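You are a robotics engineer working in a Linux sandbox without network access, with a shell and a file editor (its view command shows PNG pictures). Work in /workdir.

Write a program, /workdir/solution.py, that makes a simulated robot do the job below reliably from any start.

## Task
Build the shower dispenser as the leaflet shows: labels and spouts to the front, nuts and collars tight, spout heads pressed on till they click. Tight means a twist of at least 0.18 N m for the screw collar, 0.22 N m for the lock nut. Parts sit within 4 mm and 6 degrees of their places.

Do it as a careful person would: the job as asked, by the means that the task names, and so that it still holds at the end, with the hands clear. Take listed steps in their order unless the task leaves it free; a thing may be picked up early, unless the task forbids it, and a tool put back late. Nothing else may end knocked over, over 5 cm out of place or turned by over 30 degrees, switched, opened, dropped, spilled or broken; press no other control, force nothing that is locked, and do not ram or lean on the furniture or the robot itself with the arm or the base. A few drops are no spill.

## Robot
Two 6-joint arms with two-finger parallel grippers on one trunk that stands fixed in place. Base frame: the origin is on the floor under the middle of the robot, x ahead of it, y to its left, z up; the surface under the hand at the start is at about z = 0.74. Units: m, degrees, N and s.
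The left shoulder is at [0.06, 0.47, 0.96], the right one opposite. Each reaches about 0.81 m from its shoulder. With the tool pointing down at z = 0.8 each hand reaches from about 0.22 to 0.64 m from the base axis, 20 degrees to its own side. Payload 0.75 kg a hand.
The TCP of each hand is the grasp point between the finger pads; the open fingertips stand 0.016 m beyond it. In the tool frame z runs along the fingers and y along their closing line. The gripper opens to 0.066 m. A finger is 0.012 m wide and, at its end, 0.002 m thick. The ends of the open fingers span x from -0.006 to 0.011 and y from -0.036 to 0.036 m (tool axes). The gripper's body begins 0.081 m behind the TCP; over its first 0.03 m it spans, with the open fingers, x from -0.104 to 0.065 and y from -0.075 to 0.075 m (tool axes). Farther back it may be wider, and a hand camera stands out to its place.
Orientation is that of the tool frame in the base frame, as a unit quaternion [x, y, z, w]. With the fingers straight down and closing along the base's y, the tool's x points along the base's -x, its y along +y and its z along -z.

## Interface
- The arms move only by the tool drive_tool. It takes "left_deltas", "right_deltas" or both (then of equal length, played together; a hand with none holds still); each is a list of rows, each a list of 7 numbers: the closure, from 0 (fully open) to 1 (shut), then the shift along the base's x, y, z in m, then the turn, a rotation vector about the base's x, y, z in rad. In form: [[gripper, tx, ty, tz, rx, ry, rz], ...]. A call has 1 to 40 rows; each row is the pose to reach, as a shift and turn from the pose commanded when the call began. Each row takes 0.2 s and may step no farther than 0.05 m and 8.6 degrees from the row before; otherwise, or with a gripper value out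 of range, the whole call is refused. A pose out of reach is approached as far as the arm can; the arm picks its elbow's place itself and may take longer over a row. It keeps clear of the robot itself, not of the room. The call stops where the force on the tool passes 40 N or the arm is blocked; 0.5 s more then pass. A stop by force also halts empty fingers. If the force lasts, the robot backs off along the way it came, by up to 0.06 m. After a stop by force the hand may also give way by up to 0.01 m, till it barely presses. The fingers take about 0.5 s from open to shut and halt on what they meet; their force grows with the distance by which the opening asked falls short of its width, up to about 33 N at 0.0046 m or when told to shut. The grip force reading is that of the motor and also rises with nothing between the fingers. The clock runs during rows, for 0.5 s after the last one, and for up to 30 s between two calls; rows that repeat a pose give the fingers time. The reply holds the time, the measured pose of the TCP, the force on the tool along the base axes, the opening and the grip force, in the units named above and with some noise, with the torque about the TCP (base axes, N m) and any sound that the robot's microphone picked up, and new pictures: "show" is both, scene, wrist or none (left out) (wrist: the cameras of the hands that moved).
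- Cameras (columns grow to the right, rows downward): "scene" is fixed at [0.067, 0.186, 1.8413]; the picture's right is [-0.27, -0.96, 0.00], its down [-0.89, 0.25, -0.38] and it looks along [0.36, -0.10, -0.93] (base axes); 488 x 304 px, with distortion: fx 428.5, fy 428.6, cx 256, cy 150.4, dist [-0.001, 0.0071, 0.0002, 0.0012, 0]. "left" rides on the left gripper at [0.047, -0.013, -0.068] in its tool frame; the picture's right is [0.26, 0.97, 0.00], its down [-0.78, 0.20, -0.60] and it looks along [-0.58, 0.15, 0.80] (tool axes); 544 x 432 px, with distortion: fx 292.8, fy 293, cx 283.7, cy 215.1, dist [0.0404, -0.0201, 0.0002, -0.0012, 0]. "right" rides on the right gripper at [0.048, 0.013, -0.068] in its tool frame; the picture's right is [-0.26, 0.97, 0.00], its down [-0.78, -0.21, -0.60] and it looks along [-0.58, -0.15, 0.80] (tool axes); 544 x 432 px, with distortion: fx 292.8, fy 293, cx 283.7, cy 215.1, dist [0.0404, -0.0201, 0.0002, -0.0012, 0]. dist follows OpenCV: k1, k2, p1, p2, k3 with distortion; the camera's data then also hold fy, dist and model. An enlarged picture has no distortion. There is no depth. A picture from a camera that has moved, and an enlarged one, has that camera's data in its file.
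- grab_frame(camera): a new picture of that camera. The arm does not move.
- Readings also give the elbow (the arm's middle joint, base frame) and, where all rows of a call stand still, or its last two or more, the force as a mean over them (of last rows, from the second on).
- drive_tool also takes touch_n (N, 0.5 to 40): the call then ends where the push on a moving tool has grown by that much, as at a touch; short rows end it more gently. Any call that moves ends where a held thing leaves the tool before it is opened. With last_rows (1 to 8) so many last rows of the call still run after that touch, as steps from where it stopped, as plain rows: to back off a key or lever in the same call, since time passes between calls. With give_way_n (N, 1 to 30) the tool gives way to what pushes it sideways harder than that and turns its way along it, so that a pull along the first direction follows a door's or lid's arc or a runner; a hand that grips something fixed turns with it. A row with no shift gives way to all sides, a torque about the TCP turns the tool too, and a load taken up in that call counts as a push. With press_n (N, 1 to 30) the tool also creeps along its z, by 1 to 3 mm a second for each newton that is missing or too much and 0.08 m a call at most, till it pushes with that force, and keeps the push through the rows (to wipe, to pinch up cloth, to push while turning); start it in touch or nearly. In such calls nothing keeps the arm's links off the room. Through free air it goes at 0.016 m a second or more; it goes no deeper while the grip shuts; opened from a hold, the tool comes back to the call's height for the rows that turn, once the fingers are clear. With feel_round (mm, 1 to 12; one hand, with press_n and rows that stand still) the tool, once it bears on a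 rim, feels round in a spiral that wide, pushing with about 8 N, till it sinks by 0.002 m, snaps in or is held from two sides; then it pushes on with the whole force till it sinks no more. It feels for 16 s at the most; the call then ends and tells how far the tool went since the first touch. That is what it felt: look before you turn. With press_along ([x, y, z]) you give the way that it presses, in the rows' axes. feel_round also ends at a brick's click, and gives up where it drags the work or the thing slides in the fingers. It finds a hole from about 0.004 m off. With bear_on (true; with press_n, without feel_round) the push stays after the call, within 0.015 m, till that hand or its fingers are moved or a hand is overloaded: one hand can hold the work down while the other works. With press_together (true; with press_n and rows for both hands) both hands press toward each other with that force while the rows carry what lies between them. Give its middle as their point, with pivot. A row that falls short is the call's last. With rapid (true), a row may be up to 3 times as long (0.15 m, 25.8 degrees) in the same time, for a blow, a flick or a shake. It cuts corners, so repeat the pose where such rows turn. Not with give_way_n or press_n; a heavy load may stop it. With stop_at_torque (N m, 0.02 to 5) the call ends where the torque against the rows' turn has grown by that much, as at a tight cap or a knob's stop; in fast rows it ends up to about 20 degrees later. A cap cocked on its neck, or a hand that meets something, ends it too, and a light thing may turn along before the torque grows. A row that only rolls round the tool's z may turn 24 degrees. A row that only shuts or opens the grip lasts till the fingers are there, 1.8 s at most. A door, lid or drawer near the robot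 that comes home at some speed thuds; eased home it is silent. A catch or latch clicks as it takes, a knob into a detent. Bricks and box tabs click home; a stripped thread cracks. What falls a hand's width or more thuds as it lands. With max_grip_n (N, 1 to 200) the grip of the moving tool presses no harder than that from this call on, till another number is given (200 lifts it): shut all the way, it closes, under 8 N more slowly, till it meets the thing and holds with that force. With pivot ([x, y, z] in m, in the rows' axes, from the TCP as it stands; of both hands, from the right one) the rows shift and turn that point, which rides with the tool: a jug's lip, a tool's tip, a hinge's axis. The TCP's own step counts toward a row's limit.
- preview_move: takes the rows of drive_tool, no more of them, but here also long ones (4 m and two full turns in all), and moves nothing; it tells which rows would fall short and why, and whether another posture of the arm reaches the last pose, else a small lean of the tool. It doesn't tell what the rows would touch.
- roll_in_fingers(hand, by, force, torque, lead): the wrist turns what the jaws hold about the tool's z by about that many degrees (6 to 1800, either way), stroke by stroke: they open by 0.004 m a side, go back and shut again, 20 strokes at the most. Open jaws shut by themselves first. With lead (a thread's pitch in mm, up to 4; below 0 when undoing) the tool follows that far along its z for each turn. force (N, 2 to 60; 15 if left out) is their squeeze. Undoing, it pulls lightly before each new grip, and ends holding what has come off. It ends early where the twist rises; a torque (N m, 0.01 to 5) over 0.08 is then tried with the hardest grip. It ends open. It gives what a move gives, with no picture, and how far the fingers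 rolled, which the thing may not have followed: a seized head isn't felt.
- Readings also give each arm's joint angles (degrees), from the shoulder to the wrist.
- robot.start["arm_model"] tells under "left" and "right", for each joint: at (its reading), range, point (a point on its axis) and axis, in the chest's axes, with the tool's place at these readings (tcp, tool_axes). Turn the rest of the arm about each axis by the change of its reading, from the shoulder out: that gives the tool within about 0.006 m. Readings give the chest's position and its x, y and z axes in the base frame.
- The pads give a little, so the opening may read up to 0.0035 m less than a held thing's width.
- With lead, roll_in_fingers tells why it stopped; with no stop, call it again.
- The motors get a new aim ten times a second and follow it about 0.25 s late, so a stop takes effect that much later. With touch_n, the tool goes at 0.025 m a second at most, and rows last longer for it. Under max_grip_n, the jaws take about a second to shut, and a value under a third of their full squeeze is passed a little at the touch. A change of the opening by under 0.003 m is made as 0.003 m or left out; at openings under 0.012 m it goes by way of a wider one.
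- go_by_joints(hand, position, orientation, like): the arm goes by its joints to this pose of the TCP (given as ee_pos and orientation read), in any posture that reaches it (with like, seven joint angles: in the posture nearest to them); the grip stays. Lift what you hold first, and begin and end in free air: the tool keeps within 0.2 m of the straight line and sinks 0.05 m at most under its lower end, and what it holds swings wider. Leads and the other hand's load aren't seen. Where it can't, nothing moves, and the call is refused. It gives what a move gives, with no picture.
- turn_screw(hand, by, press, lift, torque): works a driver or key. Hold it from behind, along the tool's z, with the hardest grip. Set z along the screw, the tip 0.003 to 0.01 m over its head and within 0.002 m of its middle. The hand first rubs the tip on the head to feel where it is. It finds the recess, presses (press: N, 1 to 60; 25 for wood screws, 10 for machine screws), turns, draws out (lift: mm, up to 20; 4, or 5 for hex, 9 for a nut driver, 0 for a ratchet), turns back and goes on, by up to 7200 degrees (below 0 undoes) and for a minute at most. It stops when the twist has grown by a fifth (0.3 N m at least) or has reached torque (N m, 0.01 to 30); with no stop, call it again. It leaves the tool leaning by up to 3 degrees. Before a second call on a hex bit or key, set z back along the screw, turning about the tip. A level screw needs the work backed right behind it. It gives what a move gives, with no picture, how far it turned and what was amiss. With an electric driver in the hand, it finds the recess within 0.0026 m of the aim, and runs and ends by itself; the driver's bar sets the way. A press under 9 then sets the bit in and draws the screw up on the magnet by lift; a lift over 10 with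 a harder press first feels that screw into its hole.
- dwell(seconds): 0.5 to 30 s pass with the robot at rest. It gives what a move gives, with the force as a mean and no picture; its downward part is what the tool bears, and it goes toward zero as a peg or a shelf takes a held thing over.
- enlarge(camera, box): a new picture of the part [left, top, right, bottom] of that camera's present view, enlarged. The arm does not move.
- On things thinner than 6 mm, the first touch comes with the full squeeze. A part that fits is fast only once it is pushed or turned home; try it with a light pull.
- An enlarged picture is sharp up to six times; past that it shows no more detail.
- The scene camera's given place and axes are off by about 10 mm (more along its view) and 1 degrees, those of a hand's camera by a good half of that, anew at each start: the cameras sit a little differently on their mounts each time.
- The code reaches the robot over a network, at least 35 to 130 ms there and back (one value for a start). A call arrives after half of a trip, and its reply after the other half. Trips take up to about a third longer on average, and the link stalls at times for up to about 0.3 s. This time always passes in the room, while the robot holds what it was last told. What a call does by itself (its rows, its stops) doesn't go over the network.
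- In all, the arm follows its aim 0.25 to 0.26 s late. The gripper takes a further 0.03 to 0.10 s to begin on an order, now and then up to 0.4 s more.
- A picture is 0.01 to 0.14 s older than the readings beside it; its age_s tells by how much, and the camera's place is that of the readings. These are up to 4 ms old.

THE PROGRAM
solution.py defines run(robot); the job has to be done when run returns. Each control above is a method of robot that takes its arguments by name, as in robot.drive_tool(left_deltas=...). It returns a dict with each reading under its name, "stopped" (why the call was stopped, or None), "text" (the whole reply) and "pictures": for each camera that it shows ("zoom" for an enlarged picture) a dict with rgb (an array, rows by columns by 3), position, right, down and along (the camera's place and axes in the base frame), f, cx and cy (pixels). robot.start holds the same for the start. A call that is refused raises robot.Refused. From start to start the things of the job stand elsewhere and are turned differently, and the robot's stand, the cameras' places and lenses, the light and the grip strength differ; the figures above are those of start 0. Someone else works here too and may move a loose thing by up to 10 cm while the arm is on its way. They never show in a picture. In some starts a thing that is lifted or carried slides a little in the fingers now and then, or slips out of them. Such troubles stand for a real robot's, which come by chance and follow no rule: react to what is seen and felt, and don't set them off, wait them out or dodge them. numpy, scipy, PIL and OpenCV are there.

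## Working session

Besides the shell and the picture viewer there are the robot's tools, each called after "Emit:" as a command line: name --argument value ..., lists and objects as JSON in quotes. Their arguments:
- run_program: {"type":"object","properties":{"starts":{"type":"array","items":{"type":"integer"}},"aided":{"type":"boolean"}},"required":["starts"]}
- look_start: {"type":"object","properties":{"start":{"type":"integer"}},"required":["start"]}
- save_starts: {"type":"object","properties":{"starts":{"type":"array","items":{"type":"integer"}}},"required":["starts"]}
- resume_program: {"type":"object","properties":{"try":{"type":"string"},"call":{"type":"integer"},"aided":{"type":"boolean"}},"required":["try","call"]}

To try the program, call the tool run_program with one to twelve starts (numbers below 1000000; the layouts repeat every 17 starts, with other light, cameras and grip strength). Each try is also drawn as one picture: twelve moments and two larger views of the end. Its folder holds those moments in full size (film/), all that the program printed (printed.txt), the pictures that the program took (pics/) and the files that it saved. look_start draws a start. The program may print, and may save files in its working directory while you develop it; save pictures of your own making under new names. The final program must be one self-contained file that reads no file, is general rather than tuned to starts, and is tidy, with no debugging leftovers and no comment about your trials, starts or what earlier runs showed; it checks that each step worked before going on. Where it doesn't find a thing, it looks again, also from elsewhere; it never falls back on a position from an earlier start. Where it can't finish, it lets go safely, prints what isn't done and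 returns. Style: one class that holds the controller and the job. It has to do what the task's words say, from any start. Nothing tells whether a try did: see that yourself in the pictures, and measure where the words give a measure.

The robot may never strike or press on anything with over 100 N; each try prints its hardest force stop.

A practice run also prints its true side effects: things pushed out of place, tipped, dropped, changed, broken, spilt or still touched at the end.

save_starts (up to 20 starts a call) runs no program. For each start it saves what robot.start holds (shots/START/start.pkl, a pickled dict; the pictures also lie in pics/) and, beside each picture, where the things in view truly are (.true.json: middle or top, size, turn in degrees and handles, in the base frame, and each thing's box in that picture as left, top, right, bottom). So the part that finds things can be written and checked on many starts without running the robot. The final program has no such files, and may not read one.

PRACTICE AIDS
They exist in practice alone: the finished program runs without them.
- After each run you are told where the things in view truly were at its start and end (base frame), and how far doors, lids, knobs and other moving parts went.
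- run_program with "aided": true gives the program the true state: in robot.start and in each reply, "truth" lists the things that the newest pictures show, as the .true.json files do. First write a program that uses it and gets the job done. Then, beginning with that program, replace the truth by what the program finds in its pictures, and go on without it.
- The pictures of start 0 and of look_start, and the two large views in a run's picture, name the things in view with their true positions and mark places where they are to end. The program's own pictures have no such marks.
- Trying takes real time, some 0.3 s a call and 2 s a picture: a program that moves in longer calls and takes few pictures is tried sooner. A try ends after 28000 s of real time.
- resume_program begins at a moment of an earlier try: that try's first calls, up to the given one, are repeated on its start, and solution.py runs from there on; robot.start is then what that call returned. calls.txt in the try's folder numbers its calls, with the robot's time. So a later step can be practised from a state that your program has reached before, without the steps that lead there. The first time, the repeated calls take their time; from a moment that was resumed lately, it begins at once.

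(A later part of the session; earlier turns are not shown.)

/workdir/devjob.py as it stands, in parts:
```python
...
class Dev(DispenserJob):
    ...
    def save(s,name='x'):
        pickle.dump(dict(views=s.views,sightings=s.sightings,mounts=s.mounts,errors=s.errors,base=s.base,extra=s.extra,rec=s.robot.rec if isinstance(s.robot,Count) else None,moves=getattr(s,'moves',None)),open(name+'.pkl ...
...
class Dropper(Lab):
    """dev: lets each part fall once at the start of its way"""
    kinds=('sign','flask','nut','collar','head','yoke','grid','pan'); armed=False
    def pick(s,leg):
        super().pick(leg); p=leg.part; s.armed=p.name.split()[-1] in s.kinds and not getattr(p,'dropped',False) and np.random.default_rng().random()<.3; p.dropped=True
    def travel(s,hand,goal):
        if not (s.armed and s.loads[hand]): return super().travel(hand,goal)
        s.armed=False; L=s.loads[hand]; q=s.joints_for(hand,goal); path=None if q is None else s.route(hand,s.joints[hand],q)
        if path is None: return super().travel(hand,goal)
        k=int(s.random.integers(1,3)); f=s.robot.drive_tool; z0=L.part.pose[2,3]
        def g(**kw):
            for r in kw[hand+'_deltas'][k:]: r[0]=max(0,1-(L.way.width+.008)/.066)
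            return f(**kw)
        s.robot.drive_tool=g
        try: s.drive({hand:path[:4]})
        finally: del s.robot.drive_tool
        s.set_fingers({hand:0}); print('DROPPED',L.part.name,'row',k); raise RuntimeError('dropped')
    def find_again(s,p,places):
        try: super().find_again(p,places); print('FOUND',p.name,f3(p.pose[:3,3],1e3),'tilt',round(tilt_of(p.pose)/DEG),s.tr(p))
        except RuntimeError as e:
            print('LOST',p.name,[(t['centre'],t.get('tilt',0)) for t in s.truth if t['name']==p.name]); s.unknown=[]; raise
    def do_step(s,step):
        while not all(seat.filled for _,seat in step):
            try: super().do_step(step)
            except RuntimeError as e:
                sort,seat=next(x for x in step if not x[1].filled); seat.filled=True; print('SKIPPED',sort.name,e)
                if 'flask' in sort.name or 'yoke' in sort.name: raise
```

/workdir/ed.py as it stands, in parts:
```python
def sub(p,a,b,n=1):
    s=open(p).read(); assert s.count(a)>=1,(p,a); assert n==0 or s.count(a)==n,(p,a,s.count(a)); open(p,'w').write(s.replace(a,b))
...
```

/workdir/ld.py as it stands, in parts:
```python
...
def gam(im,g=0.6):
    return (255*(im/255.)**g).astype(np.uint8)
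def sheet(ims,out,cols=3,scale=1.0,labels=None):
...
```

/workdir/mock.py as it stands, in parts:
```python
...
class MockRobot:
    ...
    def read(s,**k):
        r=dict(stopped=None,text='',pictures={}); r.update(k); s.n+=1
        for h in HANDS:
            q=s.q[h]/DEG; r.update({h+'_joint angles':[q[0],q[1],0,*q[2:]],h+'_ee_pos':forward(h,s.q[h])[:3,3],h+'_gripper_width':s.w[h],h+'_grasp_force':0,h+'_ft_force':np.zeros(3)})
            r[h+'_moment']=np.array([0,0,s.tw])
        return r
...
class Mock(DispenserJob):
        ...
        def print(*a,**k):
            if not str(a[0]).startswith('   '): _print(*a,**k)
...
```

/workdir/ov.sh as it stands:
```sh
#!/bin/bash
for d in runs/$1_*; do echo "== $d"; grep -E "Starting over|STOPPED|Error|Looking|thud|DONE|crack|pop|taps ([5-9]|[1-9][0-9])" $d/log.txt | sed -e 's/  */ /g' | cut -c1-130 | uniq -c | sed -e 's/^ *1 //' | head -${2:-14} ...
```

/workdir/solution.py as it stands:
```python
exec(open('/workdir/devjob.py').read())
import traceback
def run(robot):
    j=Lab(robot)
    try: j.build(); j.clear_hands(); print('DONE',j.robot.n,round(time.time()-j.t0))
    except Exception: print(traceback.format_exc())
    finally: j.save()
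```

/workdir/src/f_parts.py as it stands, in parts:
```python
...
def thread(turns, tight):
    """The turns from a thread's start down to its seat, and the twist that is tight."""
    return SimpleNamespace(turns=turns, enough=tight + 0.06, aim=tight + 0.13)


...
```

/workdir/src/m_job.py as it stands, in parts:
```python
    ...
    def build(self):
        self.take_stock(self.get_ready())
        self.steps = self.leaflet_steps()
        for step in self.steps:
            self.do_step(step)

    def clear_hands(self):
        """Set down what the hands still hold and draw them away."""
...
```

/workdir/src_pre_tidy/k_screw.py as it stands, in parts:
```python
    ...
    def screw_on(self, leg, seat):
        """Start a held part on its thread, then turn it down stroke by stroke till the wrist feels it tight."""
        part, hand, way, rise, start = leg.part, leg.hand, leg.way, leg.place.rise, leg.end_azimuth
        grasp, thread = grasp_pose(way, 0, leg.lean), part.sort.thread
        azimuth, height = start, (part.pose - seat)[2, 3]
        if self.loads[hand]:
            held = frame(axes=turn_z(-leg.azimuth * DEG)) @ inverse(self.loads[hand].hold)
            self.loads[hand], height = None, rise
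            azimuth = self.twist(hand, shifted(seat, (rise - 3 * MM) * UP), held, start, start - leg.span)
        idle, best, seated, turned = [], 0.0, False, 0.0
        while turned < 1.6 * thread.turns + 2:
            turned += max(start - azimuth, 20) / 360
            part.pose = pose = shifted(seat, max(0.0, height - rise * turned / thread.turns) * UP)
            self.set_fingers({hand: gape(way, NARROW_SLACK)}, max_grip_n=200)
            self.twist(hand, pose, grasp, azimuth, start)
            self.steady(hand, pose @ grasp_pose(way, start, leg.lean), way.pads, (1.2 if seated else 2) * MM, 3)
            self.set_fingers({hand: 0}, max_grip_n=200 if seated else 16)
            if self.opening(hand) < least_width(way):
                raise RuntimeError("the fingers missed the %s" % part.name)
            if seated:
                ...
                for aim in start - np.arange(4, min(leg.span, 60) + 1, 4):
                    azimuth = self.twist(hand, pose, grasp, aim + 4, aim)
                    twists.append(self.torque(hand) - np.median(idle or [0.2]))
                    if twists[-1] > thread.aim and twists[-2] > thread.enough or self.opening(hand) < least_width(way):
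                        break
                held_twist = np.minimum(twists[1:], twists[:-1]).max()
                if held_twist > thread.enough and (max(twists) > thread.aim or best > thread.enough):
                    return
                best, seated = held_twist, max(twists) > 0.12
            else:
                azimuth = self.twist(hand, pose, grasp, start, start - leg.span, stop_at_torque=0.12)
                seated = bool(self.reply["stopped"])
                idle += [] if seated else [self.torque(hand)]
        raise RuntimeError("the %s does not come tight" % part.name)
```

Emit:
run_program --starts '[205,200]' --aided true

```text
start 205: the program ran to its end; ended at 2277 s after 1130 calls; force stops 0; side effects: none; picture: runs/046_start205/film.png
truly, at the start (base frame, m): shampoo flask middle [0.362, 0.068, 0.805], turned 87.0 degrees; shampoo sign middle [0.443, 0.12, 0.761], turned -90.0 degrees; pump insert middle [0.561, -0.366, 0.824], turned -85.0 degrees; conditioner flask middle [0.548, 0.096, 0.805], turned -109.0 degrees; conditioner sign middle [0.443, 0.26, 0.761], turned -90.0 degrees; pump insert middle [0.567, -0.426, 0.824], turned -85.0 degrees; body wash flask middle [0.564, -0.112, 0.805], turned 71.0 degrees; body wash sign middle [0.443, 0.19, 0.761], turned -90.0 degrees; pump insert middle [0.572, -0.486, 0.824], turned -85.0 degrees; locking yoke middle [0.292, -0.118, 0.754], turned -88.0 degrees; drip pan middle [0.353, 0.324, 0.749], turned -99.0 degrees; drip grid middle [0.269, 0.229, 0.754], turned -98.0 degrees; screw collar middle [0.581, -0.264, 0.749], turned -66.0 degrees; spout head middle [0.333, -0.342, 0.751], turned -108.0 degrees; screw collar middle [0.437, -0.363, 0.749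], turned 94.0 degrees; spout head middle [0.326, -0.427, 0.751], turned 61.0 degrees
truly, at the end (base frame, m): shampoo flask middle [0.488, -0.048, 0.811], turned -91.0 degrees; shampoo sign middle [0.446, -0.048, 0.779], turned -90.0 degrees; conditioner flask middle [0.488, -0.121, 0.811], turned -90.0 degrees; conditioner sign middle [0.447, -0.12, 0.779], turned -90.0 degrees; body wash flask middle [0.488, -0.192, 0.811], turned -91.0 degrees; body wash sign middle [0.447, -0.191, 0.779], turned -90.0 degrees; locking yoke middle [0.489, -0.12, 0.854], turned 90.0 degrees; drip pan middle [0.409, -0.121, 0.755], turned 90.0 degrees; drip grid middle [0.409, -0.122, 0.764], turned -90.0 degrees; screw collar middle [0.488, -0.192, 0.873], turned 155.0 degrees; spout head middle [0.471, -0.12, 0.91], turned -90.0 degrees; screw collar middle [0.488, -0.121, 0.873], turned -38.0 degrees; spout head middle [0.472, -0.049, 0.91], turned -90.0 degrees; screw collar middle [0.488, -0.048, 0.873], turned -38.0 degrees; spout head middle [0.472, -0.193, 0.91], turned -90.0 degrees; lock nut middle [0.488, -0.252, 0.864], turned -81.0 degrees

start 200: the program ran to its end; ended at 2089 s after 962 calls; force stops 0; side effects: none; picture: runs/046_start200/film.png
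truly, at the start (base frame, m): shampoo flask middle [0.514, 0.184, 0.805], turned 14.0 degrees; shampoo sign middle [0.379, 0.261, 0.761], turned -88.0 degrees; pump insert middle [0.475, -0.204, 0.824], turned -69.0 degrees; conditioner flask middle [0.243, 0.523, 0.805], turned 30.0 degrees; conditioner sign middle [0.375, 0.401, 0.761], turned -88.0 degrees; pump insert middle [0.496, -0.26, 0.824], turned -69.0 degrees; body wash flask middle [0.481, 0.339, 0.805], turned -132.0 degrees; body wash sign middle [0.377, 0.331, 0.761], turned -88.0 degrees; pump insert middle [0.517, -0.316, 0.824], turned -69.0 degrees; locking yoke middle [0.221, -0.02, 0.754], turned -85.0 degrees; drip pan middle [0.316, 0.354, 0.749], turned -88.0 degrees; drip grid middle [0.234, 0.291, 0.754], turned -96.0 degrees; screw collar middle [0.387, -0.207, 0.749], turned -104.0 degrees; spout head middle [0.304, -0.185, 0.751], turned -126.0 degrees; screw collar middle [0.38, -0.283, 0.749], turned -75.0 degrees; spout head middle [0.29, -0.279, 0.751], turned -67.0 degrees
truly, at the end (base frame, m): shampoo flask middle [0.438, 0.102, 0.811], turned -91.0 degrees; shampoo sign middle [0.396, 0.103, 0.779], turned -90.0 degrees; pump insert middle [0.439, -0.042, 0.835], turned 58.0 degrees; conditioner flask middle [0.438, 0.03, 0.811], turned -91.0 degrees; conditioner sign middle [0.396, 0.03, 0.779], turned 90.0 degrees; pump insert middle [0.437, 0.031, 0.835], turned 56.0 degrees; body wash flask middle [0.438, -0.042, 0.811], turned -91.0 degrees; body wash sign middle [0.397, -0.042, 0.779], turned 90.0 degrees; pump insert middle [0.438, 0.101, 0.835], turned -77.0 degrees; locking yoke middle [0.439, 0.03, 0.854], turned 90.0 degrees; drip pan middle [0.359, 0.03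, 0.755], turned 90.0 degrees; drip grid middle [0.358, 0.032, 0.764], turned 90.0 degrees; screw collar middle [0.438, -0.042, 0.873], turned -50.0 degrees; spout head middle [0.421, 0.031, 0.911], turned -90.0 degrees; screw collar middle [0.438, 0.03, 0.873], turned -111.0 degrees; spout head middle [0.422, -0.042, 0.91], turned -90.0 degrees
```

```bash
cd /workdir; cp final_045.py solution.py; python - <<'E'
L=[l.split() for l in open('runs/045_start205/calls.txt')]
g=[(int(l[0]),float(l[1])) for l in L if l[3]=='grab_frame']
for a,b in zip(g,g[1:]):
    if b[0]-a[0]>25: print(a,b,b[0]-a[0])
print([ (i+1,x) for i,x in enumerate(g) if 1000<x[1]<2200])
E
ls runs/045_start205/pics | head -5; ls runs/045_start205/pics | wc -l; ./ov.sh 046 | head -70; grep -n "CARRY" runs/046_start205/log.txt
```

```text
(547, 928.9) (1503, 2172.4) 956
(1545, 2235.6) (1621, 2522.5) 76
(1757, 2736.0) (1797, 2831.1) 40
(1820, 2877.8) (1854, 2977.3) 34
(1867, 3009.2) (1906, 3112.0) 39
[(154, (1503, 2172.4)), (155, (1505, 2177.7)), (156, (1508, 2184.6)), (157, (1510, 2186.2))]
000_left.json
000_left.png
000_right.json
000_right.png
000_scene.json
436
== runs/046_start200
Starting over: the lock nut is not where it was.
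DONE 962 1693
== runs/046_start205
 STOPPED stopped in row 5 (right hand): the held thing left the tool; the commanded pose is now the measured one
Starting over: the right arm was stopped on its way.
DONE 1130 1802
29:CARRY drip pan l g2 lean35 az90>270 c3.0 span  to [-80.1   0.    6. ]
53:CARRY drip grid l g6 lean40 az270>270 c4.2 span  to [-80.1   0.   10. ]
79:CARRY body wash sign l g5 lean-20 az90>90 c9.2 span  to [-42.  72.  22.]
103:CARRY body wash sign r g5 lean-5 az270>270 c1.3 span  to [-42. -72.  22.]
136:CARRY conditioner sign l g5 lean-20 az90>90 c9.2 span  to [-42.  72.  22.]
164:CARRY conditioner sign r g5 lean-5 az270>270 c1.3 span  to [-42.   0.  22.]
189:CARRY shampoo sign l g5 lean25 az270>270 c3.4 span  to [-42.  72.  22.]
215:CARRY body wash flask r g48 lean-15 az90>90 c1.8 span  to [  0. -72.   6.]
251:CARRY conditioner flask l g48 lean15 az0>0 c8.2 span  to [-197.11  252.15    0.  ]
273:CARRY conditioner flask r g48 lean-20 az270>270 c2.3 span  to [0. 0. 6.]
303:CARRY shampoo flask l g48 lean0 az180>180 c7.4 span  to [-151.99  198.48    0.  ]
326:CARRY shampoo flask r g48 lean15 az90>90 c1.8 span  to [ 0. 72.  6.]
355:CARRY locking yoke r g48 lean0 az90>270 c0.8 span  to [  0.    0.  112.3]
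372:CARRY locking yoke r g48 lean-15 az90>270 c2.0 span  to [  0.    0.  112.3]
396:CARRY lock nut r g27 lean-40 az330>217.5 c9.2 span 45.0 to [  0.  132.  116.3]
578:CARRY lock nut r g27 lean-12 az45>52.5 c3.8 span 150.0 to [   0.  -132.   116.3]
659:CARRY pump insert r g14 lean20 az105>45 c1.4 span  to [ 0.  72.  18.4]
695:CARRY pump insert r g14 lean10 az90>45 c1.0 span  to [ 0.   0.  18.4]
729:CARRY pump insert r g14 lean10 az45>315 c1.0 span  to [  0.  -72.   18.4]
767:CARRY screw collar r g34 lean20 az90>112.5 c4.8 span 135.0 to [  0.  72. 124.]
815:CARRY screw collar r g34 lean0 az315>187.5 c4.1 span 150.0 to [  0.   0. 124.]
874:CARRY screw collar r g34 lean0 az300>180.0 c4.3 span 150.0 to [  0. -72. 124.]
921:CARRY spout head r g27 lean-25 az192>192 c1.5 span  to [  0.   72.  160.3]
950:CARRY spout head r g27 lean-12 az150>150 c1.2 span  to [  0.    0.  160.3]
978:CARRY spout head r g27 lean0 az348>348 c0.9 span  to [  0.  -72.  160.3]
```

```bash
cd /workdir; sed -n 396,590p runs/046_start205/log.txt | cut -c1-150 | awk 'NR<50 || NR>130'; python - <<'E'
L=[l.split() for l in open('runs/045_start205/calls.txt')]
import numpy as np
t=np.array([float(l[1]) for l in L])
print(' '.join('%d:%.1f'%(i+1,t[i]-t[i-1]) for i in range(540,580)))
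d=np.diff(t)
for a in range(547,1503,60): print(a, ' '.join('%.1f'%x for x in d[a:a+60]))
E
```

```text
CARRY lock nut r g27 lean-40 az330>217.5 c9.2 span 45.0 to [  0.  132.  116.3]
   fingers {'right': (43, 0.0435, 0.1)}
  fit#76 lock nut rest share 0.71 [ 0.07  0.03 -0.55 -0.    0.    0.  ] true-est [  7.8 131.    0.9] yaw -3 tilt 0 
   470 glide z32.8 miss [ 1.05 -1.54 -0.14] rot [ 0.01  0.01 -0.03] Fz 3.1 
  fit#77 lock nut rest share 0.72 [-0.27 -0.06 -0.61 -0.   -0.    0.  ] true-est [  8.1 131.1   1.5] yaw -3 tilt 0 
   472 glide z10.7 miss [ 1.71 -0.32 -0.02] rot [ 0.    0.03 -0.2 ] Fz 2.6 
   473 glide z10.7 miss [1.65 0.71 0.48] rot [-0.03 -0.05  0.11] Fz -6.5 
   474 glide z10.7 miss [1.82 0.31 0.87] rot [-0.09 -0.14  0.2 ] Fz -5.8 
   fingers {'right': (0, 0.0243, 25.6)}
   476 glide z10.7 miss [-0.42  0.23  0.36] rot [ 0.13 -0.34  0.11] Fz -7.3 
  fit#78 lock nut held share 0.84 [ 0.7   0.56  0.   -0.01  0.32 -0.  ] tilt 0.3 true-est [  7.7 130.9 -10.8] yaw -3 tilt 0
  fit#79 lock nut held share 0.70 [ 0.86  0.39 -3.14 -0.02  2.74  0.09] tilt 3.2 true-est [-228.5 -357.7 -134. ] yaw -3 tilt 0
   481 glide z128.8 miss [-1.8   0.47 -0.94] rot [ 0.08 -0.17 -0.17] Fz 1.1 
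   482 glide z128.8 miss [-0.76 -0.58 -1.73] rot [-0.01 -0.11 -0.31] Fz 0.0 
   483 glide z128.8 miss [-0.39  0.5  -1.9 ] rot [-0.17 -0.19  0.22] Fz -1.2 
   484 glide z128.8 miss [-0.76  0.64 -1.62] rot [-0.14 -0.02  0.33] Fz -5.7 
   485 glide* z117.8 miss [1.17 0.06 5.96] rot [-0.1  -0.17  0.3 ] Fz 8.7 
   486 glide* z115.8 miss [1.31 0.21 7.81] rot [ 0.22 -0.62  0.02] Fz 8.6 
  TAP 1 stuck 2.8 at [   1.31    0.21    0.76   -0.19 -112.48] true-est [-232.3 -357.2 -123.4] yaw -3 tilt 0
 INSERTED lock nut taps 1
   tw 45/45 M-0.03 w24.3 z5.7 
   fingers {'right': (35, 0.0351, 0.1)}
   fingers {'right': (0, 0.0246, 14.4)}
   tw 45/45 M0.13 w24.6 z0.4 
   fingers {'right': (35, 0.0354, 0.1)}
   fingers {'right': (0, 0.0246, 14.2)}
   tw 45/45 M0.05 w24.6 z2.7 
   fingers {'right': (35, 0.0354, 0.0)}
   fingers {'right': (0, 0.0243, 14.2)}
   tw 45/45 M0.05 w24.3 z0.0 
   fingers {'right': (35, 0.0354, 0.1)}
   fingers {'right': (0, 0.0246, 13.9)}
   tw 45/45 M0.14 w24.6 z-1.1 
   fingers {'right': (35, 0.0354, 0.1)}
   fingers {'right': (0, 0.0246, 14.7)}
   tw 44/45 M0.09 w24.6 z0.6 
   fingers {'right': (35, 0.0354, 0.0)}
   fingers {'right': (0, 0.0246, 13.5)}
   tw 45/45 M0.07 w24.6 z-0.1 
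   fingers {'right': (35, 0.0354, 0.1)}
   fingers {'right': (0, 0.0246, 14.2)}
   tw 45/45 M0.05 w24.6 z-0.6 
   fingers {'right': (35, 0.0354, 0.1)}
   fingers {'right': (0, 0.0246, 14.5)}
   tw 45/45 M0.19 w24.3 z-0.5 
   fingers {'right': (35, 0.0354, 0.0)}
   fingers {'right': (0, 0.0246, 14.3)}
   tw 45/45 M0.12 w24.6 z0.4 
   fingers {'right': (35, 0.0354, 0.0)}
   fingers {'right': (0, 0.0246, 13.5)}
   tw 45/45 M0.05 w24.6 z0.9 
   fingers {'right': (35, 0.0354, 0.1)}
   fingers {'right': (0, 0.0246, 14.5)}
   tw 44/45 M0.17 w24.6 z0.2 
   fingers {'right': (35, 0.0354, 0.0)}
   fingers {'right': (0, 0.0246, 14.6)}
   tw 45/45 M0.09 w24.6 z-0.8 
   fingers {'right': (35, 0.0354, 0.0)}
   fingers {'right': (0, 0.0246, 14.0)}
   tw 44/45 M0.07 w24.6 z-1.4 
   fingers {'right': (35, 0.0354, 0.1)}
   fingers {'right': (0, 0.0246, 14.2)}
   tw 45/45 M0.03 w24.6 z-0.6 
   fingers {'right': (35, 0.0354, 0.1)}
   fingers {'right': (0, 0.0246, 13.9)}
   tw 45/45 M0.12 w24.6 z-0.9 
   fingers {'right': (35, 0.0354, 0.0)}
   fingers {'right': (0, 0.0246, 14.8)}
   tw 44/45 M0.22 w24.6 z1.0 
   fingers {'right': (35, 0.0354, 0.1)}
   fingers {'right': (0, 0.0246, 14.5)}
   tw 45/45 M0.13 w24.6 z-0.1 
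   fingers {'right': (35, 0.0354, 0.0)}
   fingers {'right': (0, 0.0246, 13.4)}
   tw 44/45 M0.18 w24.6 z0.5 
   fingers {'right': (35, 0.0354, 0.0)}
   fingers {'right': (0, 0.0246, 14.4)}
   tw 45/45 M0.10 w24.6 z-1.0 
   fingers {'right': (35, 0.0354, 0.1)}
   fingers {'right': (0, 0.0246, 13.9)}
   tw 45/45 M0.25 w24.6 z0.7 
   fingers {'right': (35, 0.0354, 0.0)}
   fingers {'right': (0, 0.0243, 14.6)}
   tw 15/45 M-0.07 w24.6 z0.6 STOP
   fingers {'right': (35, 0.0354, 0.0)}
   682 glide z128.3 miss [-0.42 -1.35 -1.49] rot [-0.48  0.08  0.29] Fz -4.7 
   683 glide z128.3 miss [0.24 0.16 0.32] rot [ 0.03 -0.11 -0.  ] Fz -3.9 
   fingers {'right': (0, 0.0257, 25.3)}
   tw 4/4 M0.02 w25.4 z0.3 
   tw 4/4 M-0.00 w24.8 z0.4 
   tw 4/4 M0.05 w24.3 z0.4 
   tw 3/4 M0.24 w24.3 z0.5 
   tw 4/4 M0.24 w24.3 z0.5 
   tw 3/4 M0.43 w24.3 z0.7 
   tw 3/4 M0.48 w24.3 z0.6 
   fingers {'right': (35, 0.0354, 0.0)}
   693 glide z151.6 miss [-0.62  1.12  0.72] rot [0.08 0.05 0.49] Fz -2.5 
   694 glide z182.9 miss [-0.67  0.6  -1.26] rot [-0.08  0.03 -0.01] Fz -1.9 
  fit#80 lock nut rest share 0.60 [ 0.38  0.1  -0.17  0.    0.    0.  ] true-est [-231.5 -357.2 -115.9] yaw -3 tilt 0 
 RESULT lock nut [   0.38    0.1    -0.17    0.      0.   -112.5 ] true-est [-231.5 -357.2 -115.9] yaw -3 tilt 0
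== MARK c15 695 real 1036 cpu 135 sim 1277
CARRY lock nut r g27 lean-12 az45>52.5 c3.8 span 150.0 to [   0.  -132.   116.3]
   fingers {'right': (43, 0.0435, 0.2)}
  fit#81 lock nut rest share 0.70 [ 0.18  0.06 -0.07  0.    0.    0.  ]  
   699 glide z39.1 miss [ 1.67 -0.41  0.49] rot [ 0.01 -0.31 -0.12] Fz 3.5 
  fit#82 lock nut rest share 0.60 [ 0.12 -0.01 -0.55  0.    0.    0.  ] true-est [ 6.3 -0.9  1. ] yaw -3 tilt 0 
   701 glide z11.2 miss [ 0.53 -0.32 -0.68] rot [ 0.06 -0.07  0.24] Fz 2.7 
   fingers {'right': (0, 0.0254, 24.8)}
   703 glide z11.2 miss [0.31 0.38 0.43] rot [ 0.11 -0.11 -0.01] Fz -5.6 
  fit#83 lock nut held share 0.69 [-0.07 -0.65 -0.35  0.01  0.36 -0.  ] tilt 0.2 true-est [ 6.7 -0.7  1. ] yaw -2 tilt 0
  fit#84 lock nut held share 0.74 [-0.01  0.06 -0.22 -0.02  0.16  0.  ] tilt 0.4 
   707 glide z128.8 miss [1.52 0.66 1.02] rot [ 0.02 -0.29  0.07] Fz 0.0 
   708 glide z128.8 miss [1.42 0.61 0.91] rot [ 0.   -0.3  -0.02] Fz -0.3 
   709 glide z128.8 miss [0.62 0.84 1.02] rot [ 0.1 -0.1 -0.1] Fz -1.3 
541:1.1 542:1.0 543:1.2 544:1.1 545:0.2 546:6.4 547:0.1 548:1.4 549:1.0 550:1.0 551:1.0 552:1.6 553:1.8 554:1.2 555:1.8 556:1.2 557:2.6 558:1.6 559:1.8 560:1.2 561:2.7 562:1.2 563:1.8 564:1.1 565:1.2 566:1.8 567:1.2 568:1.8 569:1.2 570:1.8 571:1.2 572:1.7 573:1.4 574:2.2 575:1.2 576:1.8 577:1.3 578:2.6 579:1.2 580:1.9
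547 1.0 1.0 1.0 1.6 1.8 1.2 1.8 1.2 2.6 1.6 1.8 1.2 2.7 1.2 1.8 1.1 1.2 1.8 1.2 1.8 1.2 1.8 1.2 1.7 1.4 2.2 1.2 1.8 1.3 2.6 1.2 1.9 1.1 3.2 1.1 1.8 1.2 2.6 1.2 1.8 1.2 1.8 1.2 1.8 1.7 1.8 1.2 1.9 1.2 3.0 1.2 1.7 1.2 2.2 1.2 1.8 1.2 2.2 1.2 1.8
607 1.2 2.6 1.6 1.8 1.2 2.6 1.2 1.9 1.3 2.9 1.2 1.8 1.2 2.2 1.2 1.8 1.3 2.6 1.2 1.7 1.2 2.6 1.2 1.8 1.2 2.6 1.2 1.8 1.2 2.1 1.2 1.8 1.2 2.3 1.2 1.8 1.1 2.2 1.2 1.8 1.2 2.6 1.2 1.8 1.3 1.8 1.2 1.8 1.2 2.6 1.2 1.8 1.2 2.5 1.2 1.8 1.2 1.8 1.2 1.8
667 1.8 2.5 1.2 1.8 1.2 2.2 1.2 1.8 1.2 2.6 1.2 1.8 1.1 2.2 1.2 1.8 1.2 2.4 1.2 1.8 1.2 2.2 1.2 1.7 1.2 2.6 1.2 1.8 1.2 2.5 1.3 1.7 1.2 2.6 1.2 1.8 1.2 2.5 1.2 1.8 1.2 1.8 1.2 1.8 1.6 2.6 1.1 1.8 1.2 3.2 1.2 1.8 1.6 2.6 1.2 1.8 1.1 2.2 1.2 1.8
727 1.2 2.2 1.2 1.7 1.2 2.6 1.2 1.8 1.6 2.7 1.2 1.8 1.2 2.6 1.2 1.8 1.1 2.6 1.2 1.8 1.6 2.6 1.2 1.8 1.2 2.2 1.2 1.8 1.1 2.2 1.2 1.8 1.8 2.6 1.2 1.8 1.2 2.2 1.3 1.7 1.2 2.2 1.2 1.8 1.2 2.6 1.2 1.9 1.1 2.6 1.2 1.8 1.6 3.1 1.2 1.7 1.2 2.6 1.2 1.8
787 1.2 2.6 1.2 1.8 1.1 3.2 1.2 1.8 1.2 2.6 1.2 1.7 1.6 2.6 1.2 1.8 1.2 2.2 1.2 1.8 1.2 1.8 1.2 1.7 1.2 2.6 1.2 1.8 1.2 2.6 1.1 1.9 1.8 2.1 1.2 1.8 1.3 2.6 1.2 1.8 1.1 3.0 1.2 1.8 1.2 2.6 1.2 1.8 1.2 2.2 1.2 1.8 1.1 2.2 1.2 1.8 1.6 2.6 1.2 1.7
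847 1.7 2.6 1.2 1.8 1.2 2.6 1.1 1.8 1.2 3.1 1.2 1.8 1.2 1.7 1.4 1.4 0.9 1.0 1.0 1.2 1.0 1.0 1.0 1.0 1.0 1.1 0.9 1.2 1.8 1.2 1.1 1.0 1.0 1.0 1.0 1.0 1.0 1.2 1.8 1.2 1.0 1.0 1.0 0.9 1.0 1.0 1.0 1.2 1.8 1.0 1.0 1.2 1.0 0.9 1.0 1.0 1.0 1.0 1.2 1.2
907 1.8 1.1 1.0 1.0 1.0 1.0 0.9 1.0 1.1 1.2 2.0 1.1 1.0 1.0 1.0 1.0 1.0 1.0 0.9 1.2 1.8 1.0 1.2 0.9 1.0 1.2 1.0 1.0 1.0 1.0 1.2 1.8 1.1 1.0 1.0 1.0 1.0 1.0 0.9 1.0 1.2 2.0 1.2 1.0 0.9 1.0 1.0 1.0 1.0 0.9 1.2 1.8 1.2 1.0 1.0 0.9 1.1 0.9 1.0 1.0
967 1.2 1.8 1.2 1.0 1.0 1.0 1.0 1.0 1.0 0.9 1.2 1.8 1.0 1.2 1.0 0.9 1.0 1.0 1.0 1.0 1.0 1.2 1.8 1.0 1.2 1.0 1.0 1.0 1.0 1.0 0.9 1.0 1.2 1.8 1.2 1.0 1.0 1.0 1.0 1.0 0.9 1.0 1.2 1.8 1.2 1.2 1.0 0.9 1.0 1.0 1.0 1.0 1.2 1.8 1.0 1.0 1.3 1.0 1.0 1.0
1027 1.0 0.9 1.0 1.0 1.2 1.8 1.0 1.4 1.0 1.0 1.0 1.0 0.9 1.0 1.0 1.2 1.8 1.2 1.0 0.9 1.0 1.0 1.0 1.0 1.0 1.2 1.8 1.2 1.0 1.0 1.0 1.0 0.9 1.0 1.0 1.2 1.8 1.4 0.9 1.0 1.0 1.0 1.0 1.0 1.0 1.2 1.7 1.0 1.2 1.0 1.0 1.0 0.9 1.0 1.0 1.0 1.2 1.8 1.1 1.0
1087 1.0 1.0 1.0 1.0 1.0 1.0 1.2 1.7 1.0 1.0 1.2 1.0 1.0 1.0 1.0 1.0 1.0 1.1 1.2 1.8 0.9 1.0 1.0 1.2 1.0 1.0 1.1 1.0 1.0 1.0 1.0 1.7 1.8 1.2 0.9 1.0 1.0 1.0 1.0 1.0 1.0 1.1 1.8 1.0 1.0 1.0 1.2 1.0 0.9 1.0 1.0 1.0 1.0 1.0 1.1 1.8 1.2 1.0 1.0 1.0
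1147 1.2 1.0 0.9 1.0 1.2 1.8 1.2 0.9 1.0 1.0 1.0 1.0 1.0 1.0 1.1 1.8 1.2 1.0 1.0 1.0 1.0 1.0 1.0 1.0 1.1 1.8 1.0 1.4 1.0 1.0 0.9 1.0 1.0 1.0 1.0 1.2 1.8 1.0 0.9 1.2 1.0 1.0 1.0 1.0 1.0 0.9 1.0 1.2 1.8 1.0 0.9 1.4 1.0 1.0 1.0 1.0 1.0 0.9 1.0 1.2
1207 1.8 1.2 1.0 1.0 1.0 1.0 0.9 1.0 1.0 1.2 1.8 1.1 0.9 1.0 1.2 1.0 1.0 1.0 1.0 1.0 1.0 1.0 1.2 1.8 1.2 1.0 0.9 1.0 1.0 1.0 1.0 1.0 1.2 1.7 1.2 1.1 1.0 1.0 0.9 1.0 1.0 1.0 1.3 1.8 1.0 1.0 0.9 1.2 1.0 1.0 1.2 1.0 1.0 1.1 0.9 1.2 1.8 1.2 1.0 1.0
1267 1.0 1.0 0.9 1.0 1.0 1.2 1.8 1.0 1.1 1.0 1.0 1.0 1.0 1.0 1.0 1.0 1.2 1.7 1.2 1.0 1.1 1.0 1.0 1.0 1.0 1.0 1.2 1.8 1.2 0.9 1.0 1.0 1.0 1.0 1.0 0.9 1.2 1.8 1.2 1.0 1.0 1.0 1.0 1.0 1.0 0.9 1.2 1.8 1.4 1.0 1.0 1.0 0.9 1.0 1.0 1.0 1.2 1.8 0.9 1.0
1327 1.2 1.2 1.0 1.1 0.9 1.1 1.0 1.0 1.0 1.2 1.8 1.1 1.1 1.0 1.0 1.0 1.0 1.0 1.0 1.2 1.8 1.2 0.9 1.0 1.0 1.0 1.1 1.1 0.9 1.2 1.8 1.0 1.2 0.9 1.0 1.0 1.0 1.0 1.0 1.0 1.1 1.8 1.2 1.0 1.0 1.0 0.9 1.1 0.9 1.0 1.2 1.8 1.4 1.0 1.1 1.0 1.0 0.9 1.0 1.0
1387 1.2 1.8 1.1 1.0 1.0 1.0 1.0 1.0 0.9 1.0 1.2 1.8 1.0 1.0 1.0 1.2 1.0 0.9 1.0 1.0 1.0 1.0 1.0 1.4 1.8 1.0 1.1 1.0 1.0 1.0 1.0 1.0 1.0 1.0 1.2 1.8 1.4 0.9 1.0 1.0 1.0 1.0 1.0 0.9 1.2 1.8 1.0 1.2 1.0 1.0 0.9 1.0 1.0 1.0 1.0 1.2 1.8 0.9 1.4 1.0
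1447 1.0 1.0 1.0 1.0 1.0 1.0 1.1 2.0 0.9 1.0 1.2 1.0 1.0 1.0 1.0 1.0 1.0 1.0 1.1 1.8 1.0 1.2 1.0 1.0 1.0 0.9 1.0 1.0 1.0 1.2 1.8 1.2 0.9 1.0 1.0 1.0 1.0 1.0 1.0 1.2 1.8 1.2 1.0 0.9 1.1 1.0 1.0 1.1 1.0 1.2 1.6 1.4 5.2 4.4 0.1 5.0 0.3 3.0 3.8 0.1
```

```bash
cd /workdir; ls runs/045_start200/pics | grep png | tail -90 | tr '\n' ' '; python - <<'E'
L=[l.split() for l in open('runs/045_start200/calls.txt')]
g=[(int(l[0])) for l in L if l[3]=='grab_frame']
print(g[-90:])
E
```

```text
312_left.png 314_left.png 318_left.png 321_left.png 332_left.png 334_left.png 337_left.png 339_left.png 343_left.png 347_left.png 358_left.png 360_left.png 362_left.png 366_left.png 368_left.png 372_left.png 374_left.png 383_left.png 386_left.png 389_left.png 391_left.png 395_left.png 397_left.png 409_left.png 414_right.png 416_right.png 421_right.png 423_right.png 430_right.png 435_left.png 437_left.png 441_left.png 443_left.png 527_left.png 532_right.png 534_right.png 538_right.png 540_right.png 623_right.png 626_right.png 628_right.png 634_right.png 636_right.png 654_right.png 657_right.png 659_right.png 664_right.png 666_right.png 690_right.png 693_right.png 695_right.png 699_right.png 701_right.png 724_right.png 727_right.png 729_right.png 733_right.png 736_right.png 742_right.png 746_left.png 748_left.png 752_left.png 754_left.png 766_left.png 771_left.png 776_left.png 781_left.png 784_left.png 793_left.png 795_left.png 798_left.png 800_left.png 805_left.png 807_left.png 817_left.png 854_left.png 858_right.png 860_right.png 864_right.png 866_right.png 877_right.png 935_right.png 938_right.png 940_right.png 944_right.png 947_right.png 987_right.png 991_right.png 993_right.png 999_right.png [332, 334, 343, 345, 348, 350, 354, 356, 368, 372, 374, 379, 381, 388, 392, 394, 398, 400, 479, 483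, 485, 489, 491, 570, 573, 575, 580, 582, 600, 603, 605, 610, 612, 635, 638, 640, 644, 646, 668, 671, 673, 677, 680, 686, 690, 692, 696, 698, 709, 714, 719, 724, 727, 736, 738, 741, 743, 748, 750, 760, 795, 799, 801, 805, 807, 818, 875, 878, 880, 884, 887, 926, 929, 931, 937, 940, 948, 952, 955, 957, 962, 964, 973, 977, 980, 982, 988, 990, 999, 1003]
```

```bash
cd /workdir; cat > pv.py <<'E'
import sys,glob,cv2,numpy as np
from ld import gam,sheet
d=sys.argv[1]; a,b=int(sys.argv[2]),int(sys.argv[3])
F=sorted([(int(f.split('/')[-1].split('_')[0]),f) for f in glob.glob(f'runs/{d}/pics/*.png')])
L=[cv2.putText(gam(cv2.imread(f)[...,::-1]).copy(),str(n),(5,30),0,1,(255,255,0),2) for n,f in F if a<=n<=b]
sheet(L,'v/a.png',int(sys.argv[4]) if len(sys.argv)>4 else 4,float(sys.argv[5]) if len(sys.argv)>5 else .6)
E
python pv.py 045_start200 746 817 4 .62
```

```text
(no output)
```

View /workdir/v/a.png

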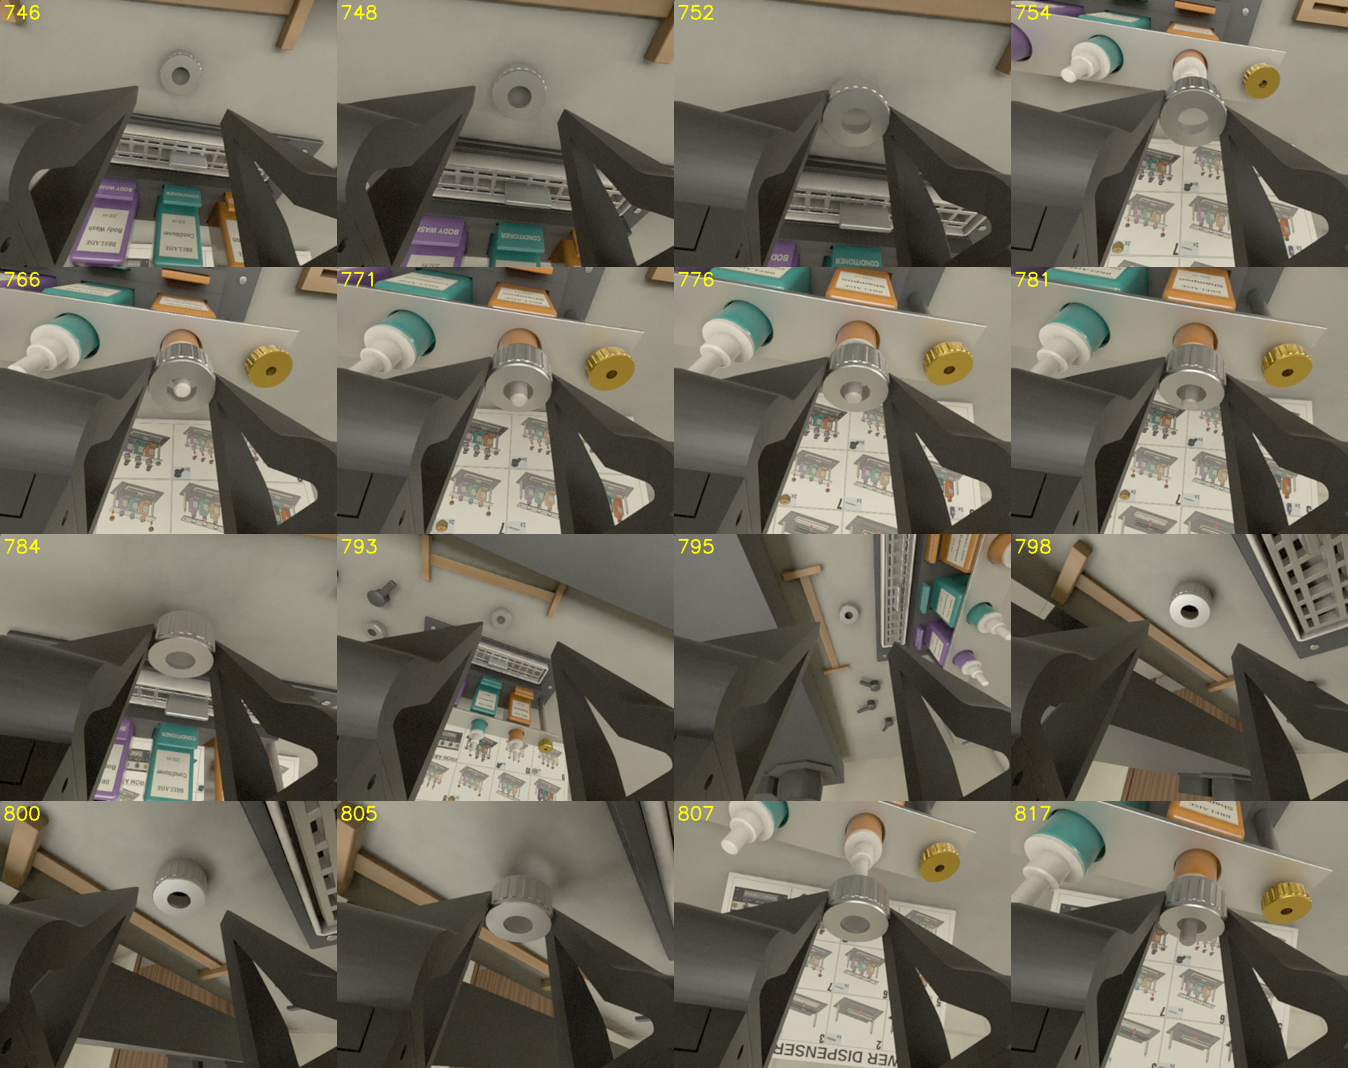

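```bash
cd /workdir; python - <<'E'
from ed import *
P='src/k_screw.py'
sub(P,'''        idle, best, seated, turned = [], 0.0, False, 0.0
        while turned < 1.6 * thread.turns + 2:
''','''        idle, best, seated, turned = [], 0.0, 0, 0.0
        while turned < 1.6 * thread.turns + 2 and seated < 8:
''')
sub(P,'''                best, seated = held_twist, max(twists) > 0.12
''','''                best, seated = held_twist, seated + 1 if max(twists) > 0.12 else 0
''')
sub(P,'''                seated = bool(self.reply["stopped"])
''','''                seated = 1 if self.reply["stopped"] else 0
''')
E
cat drop_solution.py; sed -i 's/np.random.default_rng().random()<.3/np.random.default_rng().random()<s.chance/; s/armed=False$/armed=False; chance=.3/' devjob.py; grep -n "chance" devjob.py | cut -c1-220
```

```text
exec(open('/workdir/devjob.py').read())
import traceback
def run(robot):
    j=Dropper(robot)
    try: j.build(); j.clear_hands(); print('DONE',j.robot.n,round(time.time()-j.t0))
    except Exception: print(traceback.format_exc())
    finally: j.save()
182:    kinds=('sign','flask','nut','collar','head','yoke','grid','pan'); armed=False; chance=.3
184:        super().pick(leg); p=leg.part; s.armed=p.name.split()[-1] in s.kinds and not getattr(p,'dropped',False) and np.random.default_rng().random()<s.chance; p.dropped=True
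```

```bash
cd /workdir; cat > drop2_solution.py <<'E'
exec(open('/workdir/devjob.py').read())
import traceback
class Short(Dropper):
    kinds=('sign','flask','nut'); chance=1.
    def leaflet_steps(s): return super().leaflet_steps()[2:6]
    def screw_on(s,leg,seat): pass
    def sits(s,part,seat): return part.sort is NUT or super().sits(part,seat)
def run(robot):
    j=Short(robot)
    try: j.build(); j.clear_hands(); print('DONE',j.robot.n,round(time.time()-j.t0))
    except Exception: print(traceback.format_exc())
    finally: j.save()
E
cp drop2_solution.py solution.py; rm -rf src_047; cp -r src src_047
```

```text
(no output)
```

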